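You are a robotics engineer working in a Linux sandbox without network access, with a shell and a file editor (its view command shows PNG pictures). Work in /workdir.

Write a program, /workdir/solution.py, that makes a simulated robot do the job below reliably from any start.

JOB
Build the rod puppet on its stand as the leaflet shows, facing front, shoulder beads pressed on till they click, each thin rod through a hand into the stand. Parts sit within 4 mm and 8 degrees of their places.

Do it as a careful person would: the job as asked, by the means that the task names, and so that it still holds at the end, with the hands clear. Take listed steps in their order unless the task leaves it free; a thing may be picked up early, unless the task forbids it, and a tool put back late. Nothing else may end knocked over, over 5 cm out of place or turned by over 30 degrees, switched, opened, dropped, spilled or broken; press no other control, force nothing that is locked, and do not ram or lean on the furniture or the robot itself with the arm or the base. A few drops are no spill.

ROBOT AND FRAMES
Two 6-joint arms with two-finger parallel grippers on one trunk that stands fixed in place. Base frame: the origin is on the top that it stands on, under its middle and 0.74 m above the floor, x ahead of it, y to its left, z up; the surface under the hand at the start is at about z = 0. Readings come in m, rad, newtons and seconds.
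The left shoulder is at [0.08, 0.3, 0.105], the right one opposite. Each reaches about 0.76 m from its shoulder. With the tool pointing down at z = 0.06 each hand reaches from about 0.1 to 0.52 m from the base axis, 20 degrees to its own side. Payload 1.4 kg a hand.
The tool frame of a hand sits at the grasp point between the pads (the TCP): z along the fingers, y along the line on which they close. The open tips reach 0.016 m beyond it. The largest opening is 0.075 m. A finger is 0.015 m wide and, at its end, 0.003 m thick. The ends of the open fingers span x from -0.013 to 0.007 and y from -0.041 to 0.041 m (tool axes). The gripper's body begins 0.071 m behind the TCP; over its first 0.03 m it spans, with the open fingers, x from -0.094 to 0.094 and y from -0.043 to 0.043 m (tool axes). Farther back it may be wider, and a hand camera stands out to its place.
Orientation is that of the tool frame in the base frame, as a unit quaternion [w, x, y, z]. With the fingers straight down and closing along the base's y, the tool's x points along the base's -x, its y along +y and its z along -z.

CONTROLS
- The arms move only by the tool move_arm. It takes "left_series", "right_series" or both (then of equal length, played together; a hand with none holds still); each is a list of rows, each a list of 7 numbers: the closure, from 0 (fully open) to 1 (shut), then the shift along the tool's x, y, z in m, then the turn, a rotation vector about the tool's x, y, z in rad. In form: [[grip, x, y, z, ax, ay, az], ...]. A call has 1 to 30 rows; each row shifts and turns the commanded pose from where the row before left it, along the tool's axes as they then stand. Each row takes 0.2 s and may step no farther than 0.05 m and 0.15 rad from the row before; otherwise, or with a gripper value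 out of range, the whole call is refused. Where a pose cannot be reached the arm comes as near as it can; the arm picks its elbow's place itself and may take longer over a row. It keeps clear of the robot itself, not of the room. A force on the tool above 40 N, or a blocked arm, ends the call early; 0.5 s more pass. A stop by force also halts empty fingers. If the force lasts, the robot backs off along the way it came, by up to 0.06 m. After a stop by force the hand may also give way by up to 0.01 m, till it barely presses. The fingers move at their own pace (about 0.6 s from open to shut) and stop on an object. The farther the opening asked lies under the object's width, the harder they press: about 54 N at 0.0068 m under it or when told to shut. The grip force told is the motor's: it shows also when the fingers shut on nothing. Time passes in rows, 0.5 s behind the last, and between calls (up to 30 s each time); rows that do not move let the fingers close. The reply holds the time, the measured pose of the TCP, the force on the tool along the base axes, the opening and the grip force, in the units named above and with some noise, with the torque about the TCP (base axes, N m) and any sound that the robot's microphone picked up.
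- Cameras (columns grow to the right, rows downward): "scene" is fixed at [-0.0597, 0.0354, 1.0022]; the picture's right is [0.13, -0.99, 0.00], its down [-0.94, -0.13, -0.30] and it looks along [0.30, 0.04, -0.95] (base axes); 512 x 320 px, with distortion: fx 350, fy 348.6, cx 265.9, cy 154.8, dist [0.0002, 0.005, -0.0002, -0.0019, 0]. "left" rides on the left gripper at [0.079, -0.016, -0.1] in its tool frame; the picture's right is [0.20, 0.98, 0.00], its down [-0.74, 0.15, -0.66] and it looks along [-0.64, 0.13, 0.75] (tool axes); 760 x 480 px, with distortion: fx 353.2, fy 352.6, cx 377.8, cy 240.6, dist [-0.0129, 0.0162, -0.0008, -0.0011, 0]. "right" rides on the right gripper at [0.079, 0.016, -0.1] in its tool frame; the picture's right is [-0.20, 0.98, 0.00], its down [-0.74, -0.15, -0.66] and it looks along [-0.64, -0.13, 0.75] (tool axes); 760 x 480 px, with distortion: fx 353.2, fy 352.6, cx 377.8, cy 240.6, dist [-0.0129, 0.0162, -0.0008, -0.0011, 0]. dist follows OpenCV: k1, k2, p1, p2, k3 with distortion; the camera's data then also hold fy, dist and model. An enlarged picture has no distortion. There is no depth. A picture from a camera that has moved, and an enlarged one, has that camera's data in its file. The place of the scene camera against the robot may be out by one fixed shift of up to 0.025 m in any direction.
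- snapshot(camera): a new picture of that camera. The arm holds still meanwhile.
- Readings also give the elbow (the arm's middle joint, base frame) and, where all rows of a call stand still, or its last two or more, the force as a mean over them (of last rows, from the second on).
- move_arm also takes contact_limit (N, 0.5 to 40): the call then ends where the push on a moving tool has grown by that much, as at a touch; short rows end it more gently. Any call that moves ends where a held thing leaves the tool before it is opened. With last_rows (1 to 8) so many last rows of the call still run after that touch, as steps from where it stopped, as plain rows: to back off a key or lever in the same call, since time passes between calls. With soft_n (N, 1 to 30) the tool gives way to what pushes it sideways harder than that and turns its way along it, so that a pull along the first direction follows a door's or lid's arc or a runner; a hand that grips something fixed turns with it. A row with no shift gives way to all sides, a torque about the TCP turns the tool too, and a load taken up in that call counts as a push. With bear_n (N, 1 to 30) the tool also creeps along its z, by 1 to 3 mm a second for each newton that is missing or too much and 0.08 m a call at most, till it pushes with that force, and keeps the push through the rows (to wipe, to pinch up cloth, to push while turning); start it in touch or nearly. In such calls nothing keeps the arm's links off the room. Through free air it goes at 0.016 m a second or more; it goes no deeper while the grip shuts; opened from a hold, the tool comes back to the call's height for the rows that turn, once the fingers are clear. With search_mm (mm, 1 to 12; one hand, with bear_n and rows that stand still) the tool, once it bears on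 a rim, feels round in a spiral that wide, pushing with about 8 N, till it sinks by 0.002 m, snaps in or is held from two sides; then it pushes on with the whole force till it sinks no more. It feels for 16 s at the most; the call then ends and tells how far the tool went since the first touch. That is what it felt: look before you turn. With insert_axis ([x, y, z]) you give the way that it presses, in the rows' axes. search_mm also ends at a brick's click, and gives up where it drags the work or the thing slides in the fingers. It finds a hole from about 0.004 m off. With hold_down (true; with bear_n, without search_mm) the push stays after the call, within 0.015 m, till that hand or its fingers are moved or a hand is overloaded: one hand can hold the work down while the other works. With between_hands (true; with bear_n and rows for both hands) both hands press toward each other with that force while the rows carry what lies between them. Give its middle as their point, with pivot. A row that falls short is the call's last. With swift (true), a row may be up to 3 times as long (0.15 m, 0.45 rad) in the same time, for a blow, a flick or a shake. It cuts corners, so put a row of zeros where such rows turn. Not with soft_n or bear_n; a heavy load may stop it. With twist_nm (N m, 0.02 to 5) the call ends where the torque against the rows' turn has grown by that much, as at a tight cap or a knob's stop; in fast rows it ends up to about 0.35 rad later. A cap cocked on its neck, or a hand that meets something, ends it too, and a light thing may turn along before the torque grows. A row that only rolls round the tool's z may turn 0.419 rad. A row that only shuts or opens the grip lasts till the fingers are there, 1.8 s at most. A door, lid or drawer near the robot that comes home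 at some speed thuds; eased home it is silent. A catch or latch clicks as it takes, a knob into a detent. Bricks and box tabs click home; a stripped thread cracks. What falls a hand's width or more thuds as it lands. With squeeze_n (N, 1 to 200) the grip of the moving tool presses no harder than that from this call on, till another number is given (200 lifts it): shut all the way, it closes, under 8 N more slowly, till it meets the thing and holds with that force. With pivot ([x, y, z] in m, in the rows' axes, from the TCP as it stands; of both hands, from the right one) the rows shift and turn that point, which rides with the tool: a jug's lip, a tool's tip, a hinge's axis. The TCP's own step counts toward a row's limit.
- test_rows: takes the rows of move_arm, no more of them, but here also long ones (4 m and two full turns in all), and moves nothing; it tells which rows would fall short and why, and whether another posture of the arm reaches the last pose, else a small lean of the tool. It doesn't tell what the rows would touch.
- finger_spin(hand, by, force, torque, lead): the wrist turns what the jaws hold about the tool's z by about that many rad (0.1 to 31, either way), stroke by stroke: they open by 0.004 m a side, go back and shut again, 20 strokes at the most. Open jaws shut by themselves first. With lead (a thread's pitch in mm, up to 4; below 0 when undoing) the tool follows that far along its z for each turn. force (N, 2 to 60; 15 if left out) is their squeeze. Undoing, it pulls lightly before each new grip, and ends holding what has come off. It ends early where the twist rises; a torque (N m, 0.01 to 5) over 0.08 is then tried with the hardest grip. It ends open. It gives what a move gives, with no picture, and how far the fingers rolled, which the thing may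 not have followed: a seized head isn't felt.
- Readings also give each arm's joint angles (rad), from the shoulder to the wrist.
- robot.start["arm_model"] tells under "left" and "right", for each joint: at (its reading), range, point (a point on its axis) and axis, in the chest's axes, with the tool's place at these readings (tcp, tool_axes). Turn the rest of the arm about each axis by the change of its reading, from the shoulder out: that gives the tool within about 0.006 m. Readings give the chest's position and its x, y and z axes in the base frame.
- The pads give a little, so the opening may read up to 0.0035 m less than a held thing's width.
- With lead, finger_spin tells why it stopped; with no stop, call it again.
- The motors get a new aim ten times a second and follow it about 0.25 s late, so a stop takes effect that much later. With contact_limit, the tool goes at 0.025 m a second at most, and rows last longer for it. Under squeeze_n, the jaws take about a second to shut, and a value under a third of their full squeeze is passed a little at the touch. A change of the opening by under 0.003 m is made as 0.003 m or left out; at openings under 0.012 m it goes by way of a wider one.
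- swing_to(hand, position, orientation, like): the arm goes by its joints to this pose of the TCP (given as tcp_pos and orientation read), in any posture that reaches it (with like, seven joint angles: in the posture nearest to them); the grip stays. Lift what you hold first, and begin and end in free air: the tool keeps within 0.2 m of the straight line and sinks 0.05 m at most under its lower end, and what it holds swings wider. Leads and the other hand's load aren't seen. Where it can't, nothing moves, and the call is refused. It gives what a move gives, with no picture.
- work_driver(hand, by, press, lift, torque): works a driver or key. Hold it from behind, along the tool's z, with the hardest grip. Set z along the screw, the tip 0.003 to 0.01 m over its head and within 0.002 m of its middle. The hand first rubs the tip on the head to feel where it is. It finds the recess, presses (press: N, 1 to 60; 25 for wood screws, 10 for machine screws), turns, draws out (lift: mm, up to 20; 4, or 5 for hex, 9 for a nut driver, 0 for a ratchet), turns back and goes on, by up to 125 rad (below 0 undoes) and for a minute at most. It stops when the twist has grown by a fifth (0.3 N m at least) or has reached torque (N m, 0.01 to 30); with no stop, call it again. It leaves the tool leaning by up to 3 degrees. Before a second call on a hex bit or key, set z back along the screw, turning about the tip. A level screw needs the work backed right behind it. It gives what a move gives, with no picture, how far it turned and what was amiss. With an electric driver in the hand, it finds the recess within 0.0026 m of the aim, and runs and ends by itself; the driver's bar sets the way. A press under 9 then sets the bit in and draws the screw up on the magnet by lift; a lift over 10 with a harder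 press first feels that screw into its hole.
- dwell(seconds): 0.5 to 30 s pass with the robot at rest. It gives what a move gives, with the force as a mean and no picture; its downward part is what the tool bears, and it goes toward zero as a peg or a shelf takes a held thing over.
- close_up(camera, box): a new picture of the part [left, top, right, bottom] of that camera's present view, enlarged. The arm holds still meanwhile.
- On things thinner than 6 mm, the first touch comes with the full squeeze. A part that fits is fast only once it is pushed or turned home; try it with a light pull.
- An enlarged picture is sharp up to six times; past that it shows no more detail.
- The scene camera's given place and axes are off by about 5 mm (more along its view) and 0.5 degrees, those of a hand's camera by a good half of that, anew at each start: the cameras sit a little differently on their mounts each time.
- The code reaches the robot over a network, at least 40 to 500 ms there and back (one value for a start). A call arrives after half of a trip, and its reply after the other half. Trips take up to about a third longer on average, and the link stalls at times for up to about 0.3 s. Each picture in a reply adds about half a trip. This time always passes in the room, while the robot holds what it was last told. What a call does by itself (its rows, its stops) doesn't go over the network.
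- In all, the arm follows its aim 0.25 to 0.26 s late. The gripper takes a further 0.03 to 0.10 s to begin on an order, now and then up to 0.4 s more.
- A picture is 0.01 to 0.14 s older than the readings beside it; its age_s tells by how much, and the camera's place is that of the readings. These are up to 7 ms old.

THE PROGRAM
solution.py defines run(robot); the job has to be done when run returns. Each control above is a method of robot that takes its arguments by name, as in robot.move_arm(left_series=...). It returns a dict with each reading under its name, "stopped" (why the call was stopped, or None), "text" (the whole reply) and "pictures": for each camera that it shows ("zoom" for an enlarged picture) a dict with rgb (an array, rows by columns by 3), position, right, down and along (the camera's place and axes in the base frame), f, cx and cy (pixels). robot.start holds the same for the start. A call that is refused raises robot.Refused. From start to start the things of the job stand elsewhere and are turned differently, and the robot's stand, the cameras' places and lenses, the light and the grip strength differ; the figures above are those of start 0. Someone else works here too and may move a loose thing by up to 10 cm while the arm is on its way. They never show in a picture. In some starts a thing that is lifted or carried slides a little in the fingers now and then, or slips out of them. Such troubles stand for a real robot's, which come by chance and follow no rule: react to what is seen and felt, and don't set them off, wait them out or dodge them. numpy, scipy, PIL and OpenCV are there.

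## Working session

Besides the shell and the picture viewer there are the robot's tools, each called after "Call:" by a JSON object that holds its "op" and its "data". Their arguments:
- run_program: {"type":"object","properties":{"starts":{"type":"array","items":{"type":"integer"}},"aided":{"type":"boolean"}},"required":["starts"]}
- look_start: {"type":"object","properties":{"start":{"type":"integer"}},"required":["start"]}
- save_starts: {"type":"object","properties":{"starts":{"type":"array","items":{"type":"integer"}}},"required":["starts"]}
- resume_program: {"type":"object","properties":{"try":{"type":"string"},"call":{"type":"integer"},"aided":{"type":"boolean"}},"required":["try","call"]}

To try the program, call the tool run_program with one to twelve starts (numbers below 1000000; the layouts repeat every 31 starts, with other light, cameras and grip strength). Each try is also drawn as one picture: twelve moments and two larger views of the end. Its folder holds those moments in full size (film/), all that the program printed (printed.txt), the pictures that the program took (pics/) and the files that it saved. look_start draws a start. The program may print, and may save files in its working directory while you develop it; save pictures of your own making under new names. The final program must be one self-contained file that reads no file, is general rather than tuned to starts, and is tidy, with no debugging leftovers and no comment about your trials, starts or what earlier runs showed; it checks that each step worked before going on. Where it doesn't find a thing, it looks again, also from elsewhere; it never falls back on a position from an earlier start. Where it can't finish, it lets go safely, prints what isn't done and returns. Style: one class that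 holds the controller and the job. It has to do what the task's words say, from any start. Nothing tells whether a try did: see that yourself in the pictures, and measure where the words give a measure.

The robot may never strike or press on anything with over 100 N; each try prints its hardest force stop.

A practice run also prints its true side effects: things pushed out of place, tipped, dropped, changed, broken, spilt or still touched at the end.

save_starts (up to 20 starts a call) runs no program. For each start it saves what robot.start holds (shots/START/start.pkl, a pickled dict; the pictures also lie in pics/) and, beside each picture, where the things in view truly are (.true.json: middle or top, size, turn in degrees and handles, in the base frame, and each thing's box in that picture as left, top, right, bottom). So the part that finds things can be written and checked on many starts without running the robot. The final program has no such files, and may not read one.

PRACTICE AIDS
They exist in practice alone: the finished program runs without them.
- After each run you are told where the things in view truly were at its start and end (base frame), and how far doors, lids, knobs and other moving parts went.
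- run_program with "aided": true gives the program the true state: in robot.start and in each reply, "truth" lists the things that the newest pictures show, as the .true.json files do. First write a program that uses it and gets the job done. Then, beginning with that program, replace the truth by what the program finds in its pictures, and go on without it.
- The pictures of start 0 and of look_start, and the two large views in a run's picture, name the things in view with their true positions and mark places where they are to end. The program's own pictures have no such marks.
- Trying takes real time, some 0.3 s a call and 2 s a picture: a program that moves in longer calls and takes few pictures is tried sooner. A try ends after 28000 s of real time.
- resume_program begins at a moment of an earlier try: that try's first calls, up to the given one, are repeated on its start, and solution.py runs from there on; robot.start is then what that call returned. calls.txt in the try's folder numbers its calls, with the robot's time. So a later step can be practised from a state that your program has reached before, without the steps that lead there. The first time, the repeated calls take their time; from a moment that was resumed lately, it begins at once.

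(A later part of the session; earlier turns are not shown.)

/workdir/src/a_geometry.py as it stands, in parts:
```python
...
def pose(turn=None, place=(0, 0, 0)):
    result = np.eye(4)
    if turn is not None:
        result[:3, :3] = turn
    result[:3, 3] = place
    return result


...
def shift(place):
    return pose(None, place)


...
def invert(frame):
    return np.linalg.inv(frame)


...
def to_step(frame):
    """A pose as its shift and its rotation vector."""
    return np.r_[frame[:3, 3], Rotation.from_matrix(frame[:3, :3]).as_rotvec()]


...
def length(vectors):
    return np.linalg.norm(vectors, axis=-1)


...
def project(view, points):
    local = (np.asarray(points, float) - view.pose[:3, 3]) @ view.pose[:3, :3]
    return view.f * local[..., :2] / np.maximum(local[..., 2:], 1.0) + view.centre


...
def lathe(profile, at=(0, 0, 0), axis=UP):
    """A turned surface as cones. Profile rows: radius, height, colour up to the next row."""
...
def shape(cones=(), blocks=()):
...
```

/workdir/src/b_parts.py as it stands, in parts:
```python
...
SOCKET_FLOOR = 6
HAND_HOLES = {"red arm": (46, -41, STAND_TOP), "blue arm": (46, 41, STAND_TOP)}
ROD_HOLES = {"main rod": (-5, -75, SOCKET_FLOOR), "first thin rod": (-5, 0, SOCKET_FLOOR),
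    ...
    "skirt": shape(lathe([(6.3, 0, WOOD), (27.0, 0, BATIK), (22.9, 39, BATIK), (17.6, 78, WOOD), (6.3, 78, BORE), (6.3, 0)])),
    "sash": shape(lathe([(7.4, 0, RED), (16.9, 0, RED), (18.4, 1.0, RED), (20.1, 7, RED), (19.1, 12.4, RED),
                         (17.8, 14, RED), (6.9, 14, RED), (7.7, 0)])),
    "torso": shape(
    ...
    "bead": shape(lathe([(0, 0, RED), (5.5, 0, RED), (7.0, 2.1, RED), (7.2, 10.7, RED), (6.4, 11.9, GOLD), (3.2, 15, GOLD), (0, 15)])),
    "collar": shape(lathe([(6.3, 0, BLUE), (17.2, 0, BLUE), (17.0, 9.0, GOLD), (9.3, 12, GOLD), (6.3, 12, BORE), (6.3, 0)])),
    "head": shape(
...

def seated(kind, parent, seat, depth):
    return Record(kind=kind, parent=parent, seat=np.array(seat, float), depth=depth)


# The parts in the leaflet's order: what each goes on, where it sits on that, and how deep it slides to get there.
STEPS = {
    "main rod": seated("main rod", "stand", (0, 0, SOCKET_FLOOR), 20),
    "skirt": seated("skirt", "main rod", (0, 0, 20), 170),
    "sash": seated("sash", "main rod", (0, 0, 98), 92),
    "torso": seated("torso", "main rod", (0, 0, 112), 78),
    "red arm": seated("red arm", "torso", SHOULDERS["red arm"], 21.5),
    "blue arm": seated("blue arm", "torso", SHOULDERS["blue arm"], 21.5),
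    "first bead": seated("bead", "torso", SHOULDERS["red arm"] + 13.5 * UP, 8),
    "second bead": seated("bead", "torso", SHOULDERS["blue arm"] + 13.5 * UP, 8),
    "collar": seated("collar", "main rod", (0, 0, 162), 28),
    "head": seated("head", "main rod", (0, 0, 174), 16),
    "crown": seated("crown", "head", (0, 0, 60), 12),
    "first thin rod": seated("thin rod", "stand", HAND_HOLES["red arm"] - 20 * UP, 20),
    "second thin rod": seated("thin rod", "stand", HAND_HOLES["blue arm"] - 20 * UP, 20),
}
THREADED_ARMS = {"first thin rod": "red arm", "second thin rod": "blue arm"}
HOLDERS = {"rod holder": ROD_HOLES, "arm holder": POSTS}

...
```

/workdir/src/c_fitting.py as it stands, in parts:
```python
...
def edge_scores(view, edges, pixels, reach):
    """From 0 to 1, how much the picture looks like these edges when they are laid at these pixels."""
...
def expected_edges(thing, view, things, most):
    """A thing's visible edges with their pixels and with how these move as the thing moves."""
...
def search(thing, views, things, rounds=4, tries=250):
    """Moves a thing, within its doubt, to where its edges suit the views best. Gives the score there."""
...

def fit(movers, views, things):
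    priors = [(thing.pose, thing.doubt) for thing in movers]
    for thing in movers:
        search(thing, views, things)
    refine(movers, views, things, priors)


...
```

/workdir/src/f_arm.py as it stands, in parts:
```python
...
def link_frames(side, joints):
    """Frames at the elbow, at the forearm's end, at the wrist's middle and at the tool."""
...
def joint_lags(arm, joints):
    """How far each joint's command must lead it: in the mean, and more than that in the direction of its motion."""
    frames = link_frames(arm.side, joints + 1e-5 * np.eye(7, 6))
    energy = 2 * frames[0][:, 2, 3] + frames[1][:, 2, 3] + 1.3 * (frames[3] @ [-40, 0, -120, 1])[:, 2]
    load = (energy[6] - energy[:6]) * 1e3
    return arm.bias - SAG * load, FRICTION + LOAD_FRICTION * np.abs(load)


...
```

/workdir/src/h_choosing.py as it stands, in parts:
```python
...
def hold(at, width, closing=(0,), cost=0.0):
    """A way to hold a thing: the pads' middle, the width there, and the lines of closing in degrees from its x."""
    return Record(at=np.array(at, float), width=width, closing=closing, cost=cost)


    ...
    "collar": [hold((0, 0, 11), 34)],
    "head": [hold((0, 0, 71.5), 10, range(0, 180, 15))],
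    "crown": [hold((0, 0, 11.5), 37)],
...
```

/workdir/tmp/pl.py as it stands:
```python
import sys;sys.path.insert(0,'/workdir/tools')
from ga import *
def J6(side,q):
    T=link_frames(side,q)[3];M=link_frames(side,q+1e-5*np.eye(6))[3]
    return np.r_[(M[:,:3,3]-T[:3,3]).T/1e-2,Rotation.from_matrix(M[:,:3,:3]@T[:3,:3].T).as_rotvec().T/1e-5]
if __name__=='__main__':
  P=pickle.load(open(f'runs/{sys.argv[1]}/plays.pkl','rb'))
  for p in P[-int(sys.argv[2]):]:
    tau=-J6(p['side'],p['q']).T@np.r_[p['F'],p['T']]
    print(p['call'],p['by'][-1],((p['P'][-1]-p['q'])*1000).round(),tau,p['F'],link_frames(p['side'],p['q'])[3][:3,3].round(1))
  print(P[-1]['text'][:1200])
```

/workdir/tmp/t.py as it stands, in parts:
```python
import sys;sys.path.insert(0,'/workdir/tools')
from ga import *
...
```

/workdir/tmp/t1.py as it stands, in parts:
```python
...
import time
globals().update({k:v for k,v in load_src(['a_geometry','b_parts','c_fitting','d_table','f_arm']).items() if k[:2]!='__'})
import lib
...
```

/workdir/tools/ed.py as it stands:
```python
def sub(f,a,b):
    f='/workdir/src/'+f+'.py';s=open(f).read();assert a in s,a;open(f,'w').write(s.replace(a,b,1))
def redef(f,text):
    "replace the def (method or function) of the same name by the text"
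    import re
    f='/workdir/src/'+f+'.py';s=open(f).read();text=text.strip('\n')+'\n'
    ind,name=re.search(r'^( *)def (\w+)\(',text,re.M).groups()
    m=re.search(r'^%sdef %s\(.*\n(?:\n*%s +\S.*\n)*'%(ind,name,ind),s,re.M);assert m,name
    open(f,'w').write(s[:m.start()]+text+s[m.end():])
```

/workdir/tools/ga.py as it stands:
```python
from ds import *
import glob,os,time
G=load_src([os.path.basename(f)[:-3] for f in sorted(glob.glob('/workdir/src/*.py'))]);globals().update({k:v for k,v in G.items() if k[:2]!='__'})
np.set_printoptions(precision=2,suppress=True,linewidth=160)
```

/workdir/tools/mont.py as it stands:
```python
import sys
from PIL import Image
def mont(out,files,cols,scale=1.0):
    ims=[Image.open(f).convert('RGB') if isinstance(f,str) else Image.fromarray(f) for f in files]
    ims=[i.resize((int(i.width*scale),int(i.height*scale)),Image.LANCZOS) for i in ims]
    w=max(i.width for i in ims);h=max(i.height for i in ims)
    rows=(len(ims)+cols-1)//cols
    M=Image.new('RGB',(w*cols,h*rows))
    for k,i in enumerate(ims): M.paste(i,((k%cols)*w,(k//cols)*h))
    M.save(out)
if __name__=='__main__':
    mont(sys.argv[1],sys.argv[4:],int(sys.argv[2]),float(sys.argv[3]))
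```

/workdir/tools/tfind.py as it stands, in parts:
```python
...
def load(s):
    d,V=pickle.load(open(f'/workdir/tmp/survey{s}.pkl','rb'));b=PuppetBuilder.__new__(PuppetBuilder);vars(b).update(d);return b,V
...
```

```bash
cd /workdir; export OPENBLAS_NUM_THREADS=1; cat > tmp/q.py <<'E'
import sys;sys.path.insert(0,'/workdir/tmp')
from pl import *
P=pickle.load(open(f'runs/{sys.argv[1]}/plays.pkl','rb'))
for p in P:
  if int(sys.argv[2])<=p['call']<=int(sys.argv[3]):
    arm=Record(side=p['side'],bias=0);lag,fr=joint_lags(arm,p['q'])
    print(p['call'],p['side'][0],p['by'][-1][:5],'cmd-q',((p['P'][-1]-p['q'])*1000).round().astype(int),'dq',((p['q']-p['q0'])*1000).round().astype(int),'fr',(fr*1000).round().astype(int),'lag',(lag*1000).round().astype(int),p['q'].round(2))
E
python tmp/q.py 016_start4 341 362 | tr -s ' '
```

```text
341 r glide cmd-q [ -9 -11 -15 27 4 -1] dq [ 5 -15 -37 54 -1 2] fr [ 3 9 14 10 11 7] lag [ 0 0 -4 0 3 0] [-2.19 -0.53 2.57 1.07 0.53 -1.72]
342 r glide cmd-q [ -8 -12 -16 28 3 0] dq [ -2 -11 -43 54 0 0] fr [ 3 9 15 10 11 7] lag [ 0 0 -4 0 3 0] [-2.19 -0.54 2.53 1.13 0.53 -1.72]
343 r glide cmd-q [ -7 -6 -16 25 2 -1] dq [ 3 -16 -59 73 1 2] fr [ 3 9 15 11 11 7] lag [ 0 0 -4 0 3 0] [-2.19 -0.56 2.47 1.2 0.53 -1.71]
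346 r sweep cmd-q [ 3 24 -29 35 -11 10] dq [ 2958 764 -1141 -114 -501 1574] fr [ 3 20 16 15 9 7] lag [ 0 -4 -4 -1 0 0] [ 0.77 0.21 1.33 1.08 0.03 -0.14]
348 l sweep cmd-q [ 5 -4 14 -18 -22 15] dq [-437 -6 124 -182 -546 252] fr [ 3 9 15 15 11 7] lag [ 0 0 -4 -1 -3 0] [-0.45 -0.6 1.86 1.27 -0.54 0.25]
350 r glide cmd-q [ 1 -21 -14 -11 2 -4] dq [ 2 -41 83 -68 -2 -7] fr [ 3 20 16 15 9 7] lag [ 0 -4 -4 -1 0 0] [ 0.77 0.17 1.41 1.02 0.03 -0.15]
353 r glide cmd-q [ -1 11 -41 9 -6 10] dq [ -2 18 -22 -3 -7 5] fr [ 3 20 16 15 9 7] lag [ 0 -4 -4 -1 0 0] [ 0.77 0.19 1.39 1.02 0.02 -0.14]
356 r glide cmd-q [-10 -1 -43 10 19 -6] dq [-6 -3 -6 -4 10 -6] fr [ 3 20 16 15 9 7] lag [ 0 -4 -4 -1 0 0] [ 0.77 0.19 1.38 1.01 0.03 -0.15]
360 r glide cmd-q [-11 13 -39 20 3 -6] dq [ -5 23 -35 36 0 -8] fr [ 3 20 16 15 9 7] lag [ 0 -4 -4 -1 0 0] [ 0.76 0.21 1.35 1.05 0.03 -0.15]
```

```bash
cd /workdir; python tools/mont.py tmp/m.jpg 1 1 runs/016_start4/ov/0349_bead.jpg runs/016_start4/ov/0352_bead.jpg
```

```text
(no output)
```

View /workdir/tmp/m.jpg

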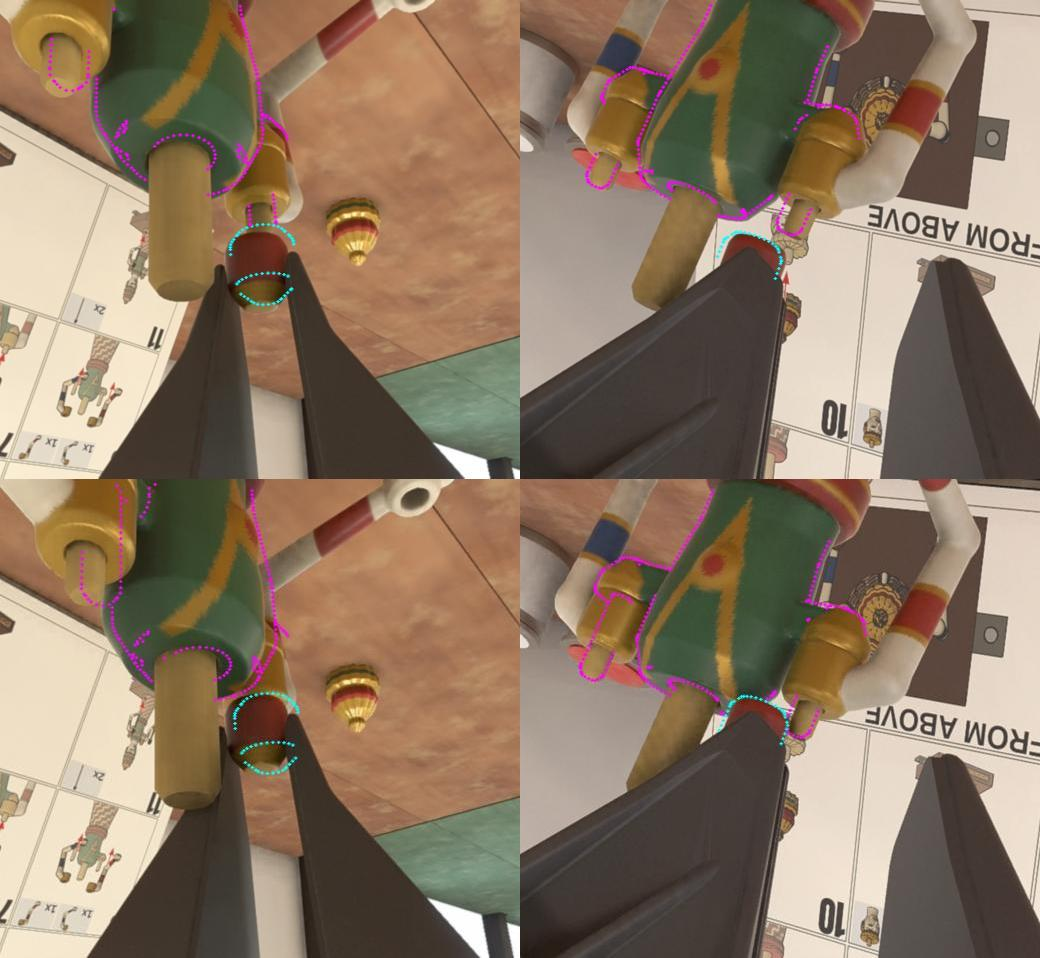

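```bash
cd /workdir; export OPENBLAS_NUM_THREADS=1; cat > tmp/q.py <<'E'
import sys;sys.path.insert(0,'/workdir/tmp')
from pl import *
P=pickle.load(open(f'runs/{sys.argv[1]}/plays.pkl','rb'))
for p in P:
  if p['side'][0]==sys.argv[2] and p['by'][-1]=='sweep':
    arm=Record(side=p['side'],bias=0);lag,fr=joint_lags(arm,p['q'])
    d=p['P'][-1]-p['P'][-5]
    r=p['P'][-1]-p['q']-lag-fr*np.tanh(d/0.01)
    print(p['call'],p['by'][-3][:7],(r*1000).round().astype(int),p['q'].round(2),[l[:150] for l in p['text'].split('\n') if not l.startswith(('left_','right_','chest','t:'))][1:])
E
python tmp/q.py 016_start4 r | tr -s ' '; python - <<'E'
import sys;sys.path.insert(0,'/workdir/tmp')
from pl import *
P=pickle.load(open(f'runs/016_start4/plays.pkl','rb'))
for p in P:
    if 330<=p['call']<=334: print(p['call'],p['side'],len(p['P']),p['text'][:300],'\n')
E
```

```text
4 look_ar [ -3 2 19 -17 4 -2] [ 0.01 -0.15 1.27 1.44 0.01 0.01] []
6 look_ar [ 5 1 1 -1 1 -9] [ 0.37 -0.49 1.69 1.45 0. 0.01] []
34 look_ar [ 3 -8 4 -8 -4 -7] [ 0.64 -0.3 1.7 1.41 -0.48 -1.79] []
36 look_ar [ 3 4 -7 9 4 6] [ 0.7 -0.3 1.62 1.43 -0.11 -0.71] []
38 look_ar [ -6 -6 12 -13 -4 3] [ 0.21 -0.49 1.68 1.42 -0.29 1.79] []
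40 look_ar [-3 -8 16 -9 8 8] [ 0.11 -0.49 1.69 1.41 0.28 1.89] []
42 look_ar [ 5 -1 -2 6 4 -4] [ 0.39 -0.31 1.52 1.39 0.38 1.71] []
44 look_ar [ 9 7 -3 11 -8 0] [ 0.69 -0.31 1.59 1.39 0.32 1.61] []
46 look_ar [-6 1 6 8 -1 -6] [ 0.39 -0.49 1.69 1.44 0.01 0.01] []
48 explore [-7 0 8 -8 -5 -7] [-0.49 -0.06 1.85 1.35 -0.57 -1.67] []
51 explore [-7 -1 5 -2 5 3] [-2.18 -0.4 2.32 1.03 0.07 0.96] []
54 explore [ 3 0 1 10 -3 1] [-0.78 0.13 1.51 1.14 0.24 1.14] []
63 park_bo [10 3 4 1 -8 2] [-0.01 -0.6 1.75 1.45 0.01 -0. ] []
65 pick [ 2 -6 4 -2 7 -1] [ 0.08 -0.08 1.5 1.16 0.04 -0.11] []
79 mount [ 4 -3 -11 -6 1 1] [ 0.74 0.1 1.46 1.04 -0.01 0.01] []
104 park_bo [-6 -5 6 3 -3 -5] [ 0.01 -0.6 1.74 1.45 0. 0.01] []
122 observe [-7 -2 -4 0 6 -5] [-0.1 -0.28 1.66 1.33 0.94 -1.92] []
126 observe [ 5 -6 7 0 -9 11] [ 0.15 -0.73 2.28 0.86 0.64 0.55] []
130 observe [-7 -5 3 2 8 -7] [ 0.11 0.09 1.38 1.21 0.81 -1.55] []
135 observe [ 17 2 3 -1 -13 16] [ 1.29 -0.81 2.11 1.1 -0.64 1.04] []
159 park_bo [-12 -7 0 0 8 -9] [ 0.01 -0.59 1.75 1.45 -0.01 0.01] []
161 pick [ 5 -2 0 -3 5 1] [ 1.25 -0.11 2.37 0.12 0.48 -0.51] []
176 mount [-6 -1 -6 8 0 4] [ 0.76 -0.24 1.84 0.6 -0.03 -0.01] []
195 observe [ 0 -4 1 3 2 -1] [ 0.54 -0.45 2.09 0.9 0.31 -1.83] []
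197 park_bo [-1 2 -4 5 -3 8] [ 0. -0.6 1.75 1.45 0. -0.01] []
223 pick [ 5 -2 2 -7 7 -1] [ 1.16 -0.13 2.23 0.43 0.64 -0.76] []
238 mount [-1 0 -6 5 0 5] [ 0.53 0.04 1.38 1.09 0.62 -0.71] []
262 park_bo [-15 4 2 4 4 -3] [ 0.02 -0.61 1.75 1.45 -0. 0. ] []
264 pick [-3 -8 8 -4 7 -6] [-0.01 -0.46 2.13 1.31 0.38 -1.41] []
277 mount [ 3 -2 9 0 -1 4] [ 0.75 0.34 1.07 1.29 0.12 -0.31] []
297 park_bo [-4 -5 6 5 -5 7] [ 0. -0.6 1.75 1.45 0.01 -0.01] []
299 pick [-7 -8 8 -4 7 -9] [-0.41 -0.3 2.02 1.43 0.35 -1.82] []
312 mount [ 4 -8 6 -9 12 3] [ 0.65 0.23 1.22 1.35 0.15 -0.49] []
328 park_bo [-2 1 2 -3 -1 7] [ 0. -0.61 1.75 1.46 0. -0.01] []
330 pick [-18 -5 0 7 5 -18] [-2.17 -0.55 2.48 1.22 0.52 -1.69] []
346 mount [ 0 8 -41 21 -2 3] [ 0.77 0.21 1.33 1.08 0.03 -0.14] []
330 right 30 t: 623.1
left_tcp_pos: [0.2172, 0.2991, 0.252]
left_orientation: [0.269, 0.002, 0.963, 0.0]
left_contact_force: [-0.2, 0.3, -1.3]
left_ft_torque: [0.0, -0.04, 0.04]
left_opening: 0.0449
left_gripper_force: 0.1
left_joint angles: [0.005, -0.593, 0.0, 1.737, 1.454, 1.571, 0.002]
left_elbow: [-0.0681,  

333 right 4 t: 625.2
left_tcp_pos: [0.2172, 0.2991, 0.252]
left_orientation: [0.269, 0.002, 0.963, 0.0]
left_contact_force: [-0.9, 0.1, -0.5]
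left_ft_torque: [0.01, -0.06, 0.04]
left_opening: 0.0449
left_gripper_force: 0.1
left_joint angles: [0.005, -0.593, 0.0, 1.737, 1.454, 1.571, 0.002]
left_elbow: [-0.0681, 

334 right 5 t: 626.9
left_tcp_pos: [0.2172, 0.2991, 0.252]
left_orientation: [0.269, 0.002, 0.963, 0.0]
left_contact_force: [-0.9, -0.4, -2.1]
left_ft_torque: [-0.01, -0.04, 0.02]
left_opening: 0.0449
left_gripper_force: 0.1
left_joint angles: [0.005, -0.593, 0.0, 1.737, 1.454, 1.571, 0.002]
left_elbow: [-0.068 
```

```bash
cd /workdir; export OPENBLAS_NUM_THREADS=1; python - <<'E'
import sys;sys.path.insert(0,'/workdir/tmp')
from pl import *
P=pickle.load(open(f'runs/016_start4/plays.pkl','rb'))
for p in P:
    if 328<=p['call']<=346 and p['side']=='right':
        arm=Record(side=p['side'],bias=0);lag,fr=joint_lags(arm,p['q'])
        d=to_step(invert(link_frames('right',p['q'])[3])@link_frames('right',p['P'][-1])[3])
        print(p['call'],p['by'][-1][:5],len(p['P']),'cmd-q',((p['P'][-1]-p['q'])*1000).round().astype(int),'dq',((p['q']-p['q0'])*1000).round().astype(int),d[:3].round(1),(1000*d[3:]).round(),p['raw'])
    if p['call']==330: print(p['text'][330:])
E
sed -n 328,334p runs/016_start4/calls.txt | cut -c1-200
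```

```text
328 sweep 17 cmd-q [-4 -8 12  0 -9 14] dq [-669 -889  613   36 -138  478] [ 3.1 -1.6  0.9] [11.  4. 17.] [0.003, -0.606, 0.0, 1.752, 1.461, 1.571, -0.005]
329 open_ 3 cmd-q [-6 -1 -1 -1  3 -3] dq [ 8 -1  0  0 -3  3] [-0.4 -0.5 -0.4] [-0. -4.  3.] [0.01, -0.606, 0.0, 1.752, 1.461, 1.571, -0.003]
330 sweep 30 cmd-q [-20  -2  10  -3  19 -25] dq [-2181    54   728  -243   522 -1686] [0.2 0.1 1.5] [  8. -18.  -4.] [-2.168, -0.555, 0.0, 2.48, 1.216, 1.052, -1.686]
[0.0201, -0.4376, 0.0603]
right_orientation: [0.241, 0.23, 0.939, -0.088]
right_contact_force: [-0.6, -3.0, 2.7]
right_ft_torque: [0.16, 0.03, 0.0]
right_opening: 0.0314
right_gripper_force: 0.0
right_joint angles: [-2.168, -0.555, 0.0, 2.48, 1.216, 1.052, -1.686]
right_elbow: [0.1268, -0.202, 0.3301]
right joints allow a turn about the tool's z of: [0.873, -0.175]
chest position: [-0.0001, -0.0, 0.1049]
chest axes: [[1.0, 0.0, 0.0], [0.0, 1.0, 0.0], [0.0, 0.0, 1.0]]
333 glide 4 cmd-q [-18   0  13   1   2 -24] dq [  0  -1  37 -56   1   1] [3.1 2.6 1.8] [-3. -2. -1.] [-2.168, -0.553, 0.0, 2.517, 1.162, 1.052, -1.688]
334 glide 5 cmd-q [-14  12  21  20   5 -13] dq [  -8   16   65 -109   -2  -13] [ 2.4 11.6  5. ] [-39. -10.  25.] [-2.176, -0.538, 0.0, 2.581, 1.054, 1.052, -1.702]
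337 glide 7 cmd-q [-10  13  23  28  13 -10] dq [-18  27  16 -23   9 -26] [ 0.3 14.4  6. ] [-47. -21.  32.] [-2.196, -0.511, 0.0, 2.597, 1.031, 1.044, -1.73]
338 glide 6 cmd-q [-8 -1 29 35  2 15] dq [-4  1  2 -3  1 -2] [ 1.2 18.2  5.4] [-50.  -9.  53.] [-2.197, -0.511, 0.0, 2.601, 1.026, 1.044, -1.728]
339 glide 6 cmd-q [-8  2 28 44  2 10] dq [ 4 -2  3 -6  0  7] [ 1.  20.   5.4] [-59. -11.  54.] [-2.194, -0.511, 0.0, 2.602, 1.021, 1.044, -1.723]
340 open_ 3 cmd-q [-7  2  0 12 -3 -3] dq [ 2 -1  6 -2  5  4] [ 1.   2.7 -0.3] [-9.  1.  9.] [-2.19, -0.513, 0.0, 2.609, 1.019, 1.04, -1.717]
341 glide 5 cmd-q [ -9 -11 -15  27   4  -1] dq [  5 -15 -37  54  -1   2] [-2.1  0.5 -4.8] [ 4. -3.  7.] [-2.189, -0.529, 0.0, 2.573, 1.072, 1.038, -1.717]
342 glide 5 cmd-q [ -8 -12 -16  28   3   0] dq [ -2 -11 -43  54   0   0] [-2.3  0.6 -5.1] [ 4. -2.  7.] [-2.189, -0.539, 0.0, 2.529, 1.127, 1.038, -1.716]
343 glide 6 cmd-q [ -7  -6 -16  25   2  -1] dq [  3 -16 -59  73   1   2] [-1.9  0.7 -4.5] [ 2. -1.  6.] [-2.189, -0.553, 0.0, 2.468, 1.201, 1.038, -1.716]
346 sweep 41 cmd-q [  3  24 -29  35 -11  10] dq [ 2958   764 -1141  -114  -501  1574] [ 2.2 -0.   1.4] [ 5. 30.  9.] [0.773, 0.209, 0.0, 1.326, 1.087, 1.541, -0.138]
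328 614.9 s move_arm
329 616.4 s move_arm
330 623.1 s move_arm
331 623.2 s snapshot
332 623.6 s close_up
333 625.2 s move_arm
334 626.9 s move_arm
```

```bash
cd /workdir; cp -r src tmp/src_016; cat > tmp/e1.py <<'E'
import sys;sys.path.insert(0,'/workdir/tools')
from ed import *
redef('c_fitting','''
def align(view, known, things):
    """Shifts a view sideways until some things of known pose suit it."""
    shown = [edges for thing in known if (edges := expected_edges(thing, view, things, 80))]
    grid = np.array(list(itertools.product(range(-9, 10), repeat=2))) @ view.pose[:3, :2].T
    best, count = np.zeros(3), sum(len(edges.points) for edges in shown) + 10
    for stride in (0.9, 0.25):
        shifts = best + stride * grid
        scores = -0.002 * length(shifts) ** 2
        for edges in shown:
            reach = np.maximum(0.8 * stride * edges.scale, 1.8)[:, None]
            scores += edge_scores(view, edges, project(view, edges.points + shifts[:, None]), reach).sum(1) / count
        best = shifts[scores.argmax()]
    view.pose = shift(-best) @ view.pose
''')
sub('c_fitting','''def fit(movers, views, things):
    priors = [(thing.pose, thing.doubt) for thing in movers]
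    for thing in movers:
        search(thing, views, things)''','''def fit(movers, views, things):
    priors = [(thing.pose, thing.doubt) for thing in movers]
    for thing in movers:
        search(thing, views, things, 5, 600)''')
sub('b_parts','''def seated(kind, parent, seat, depth):
    return Record(kind=kind, parent=parent, seat=np.array(seat, float), depth=depth)''','''def seated(kind, parent, seat, depth, above=None):
    return Record(kind=kind, parent=parent, seat=np.array(seat, float), depth=depth, above=above or parent)''')
sub('b_parts','''where it sits on that, and how deep it slides to get there.''','''where it sits on that, how deep it slides to get there,
# and which part it then lies just above.''')
for a,b in [('(0, 0, 20), 170','"stand"'),('(0, 0, 98), 92','"skirt"'),('(0, 0, 112), 78','"sash"'),('SHOULDERS["red arm"] + 13.5 * UP, 8','"red arm"'),('SHOULDERS["blue arm"] + 13.5 * UP, 8','"blue arm"'),('(0, 0, 162), 28','"torso"'),('(0, 0, 174), 16','"collar"'),('HAND_HOLES["red arm"] - 20 * UP, 20','"red arm"'),('HAND_HOLES["blue arm"] - 20 * UP, 20','"blue arm"')]:
    sub('b_parts',a,a+', '+b)
sub('b_parts','THREADED_ARMS = {"first thin rod": "red arm", "second thin rod": "blue arm"}\n','')
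sub('b_parts','''    "sash": shape(lathe([(7.4, 0, RED), (16.9, 0, RED), (18.4, 1.0, RED), (20.1, 7, RED), (19.1, 12.4, RED),
                         (17.8, 14, RED), (6.9, 14, RED), (7.7, 0)])),''','''    "sash": shape(lathe([(7.3, 0, RED), (18.0, 0, RED), (19.7, 2.0, RED), (19.7, 12.0, RED), (18.0, 14, RED),
                         (7.3, 14, BORE), (6.4, 13, BORE), (6.4, 1, BORE), (7.3, 0)])),''')
sub('h_choosing','''    "head": [hold((0, 0, 71.5), 10, range(0, 180, 15))],''','''    "head": [hold((0, 0, 71.5), 10, range(0, 180, 15)), hold((0, 0, 57), 38.5, (0,), 1.5), hold((0, 0, 57), 43, (90,), 1.5)],''')
E
python tmp/e1.py; python tools/mont.py tmp/m.jpg 1 1 runs/016_start3/ov/0167_sash.jpg runs/016_start3/ov/0153_sash.jpg
```

```text
(no output)
```

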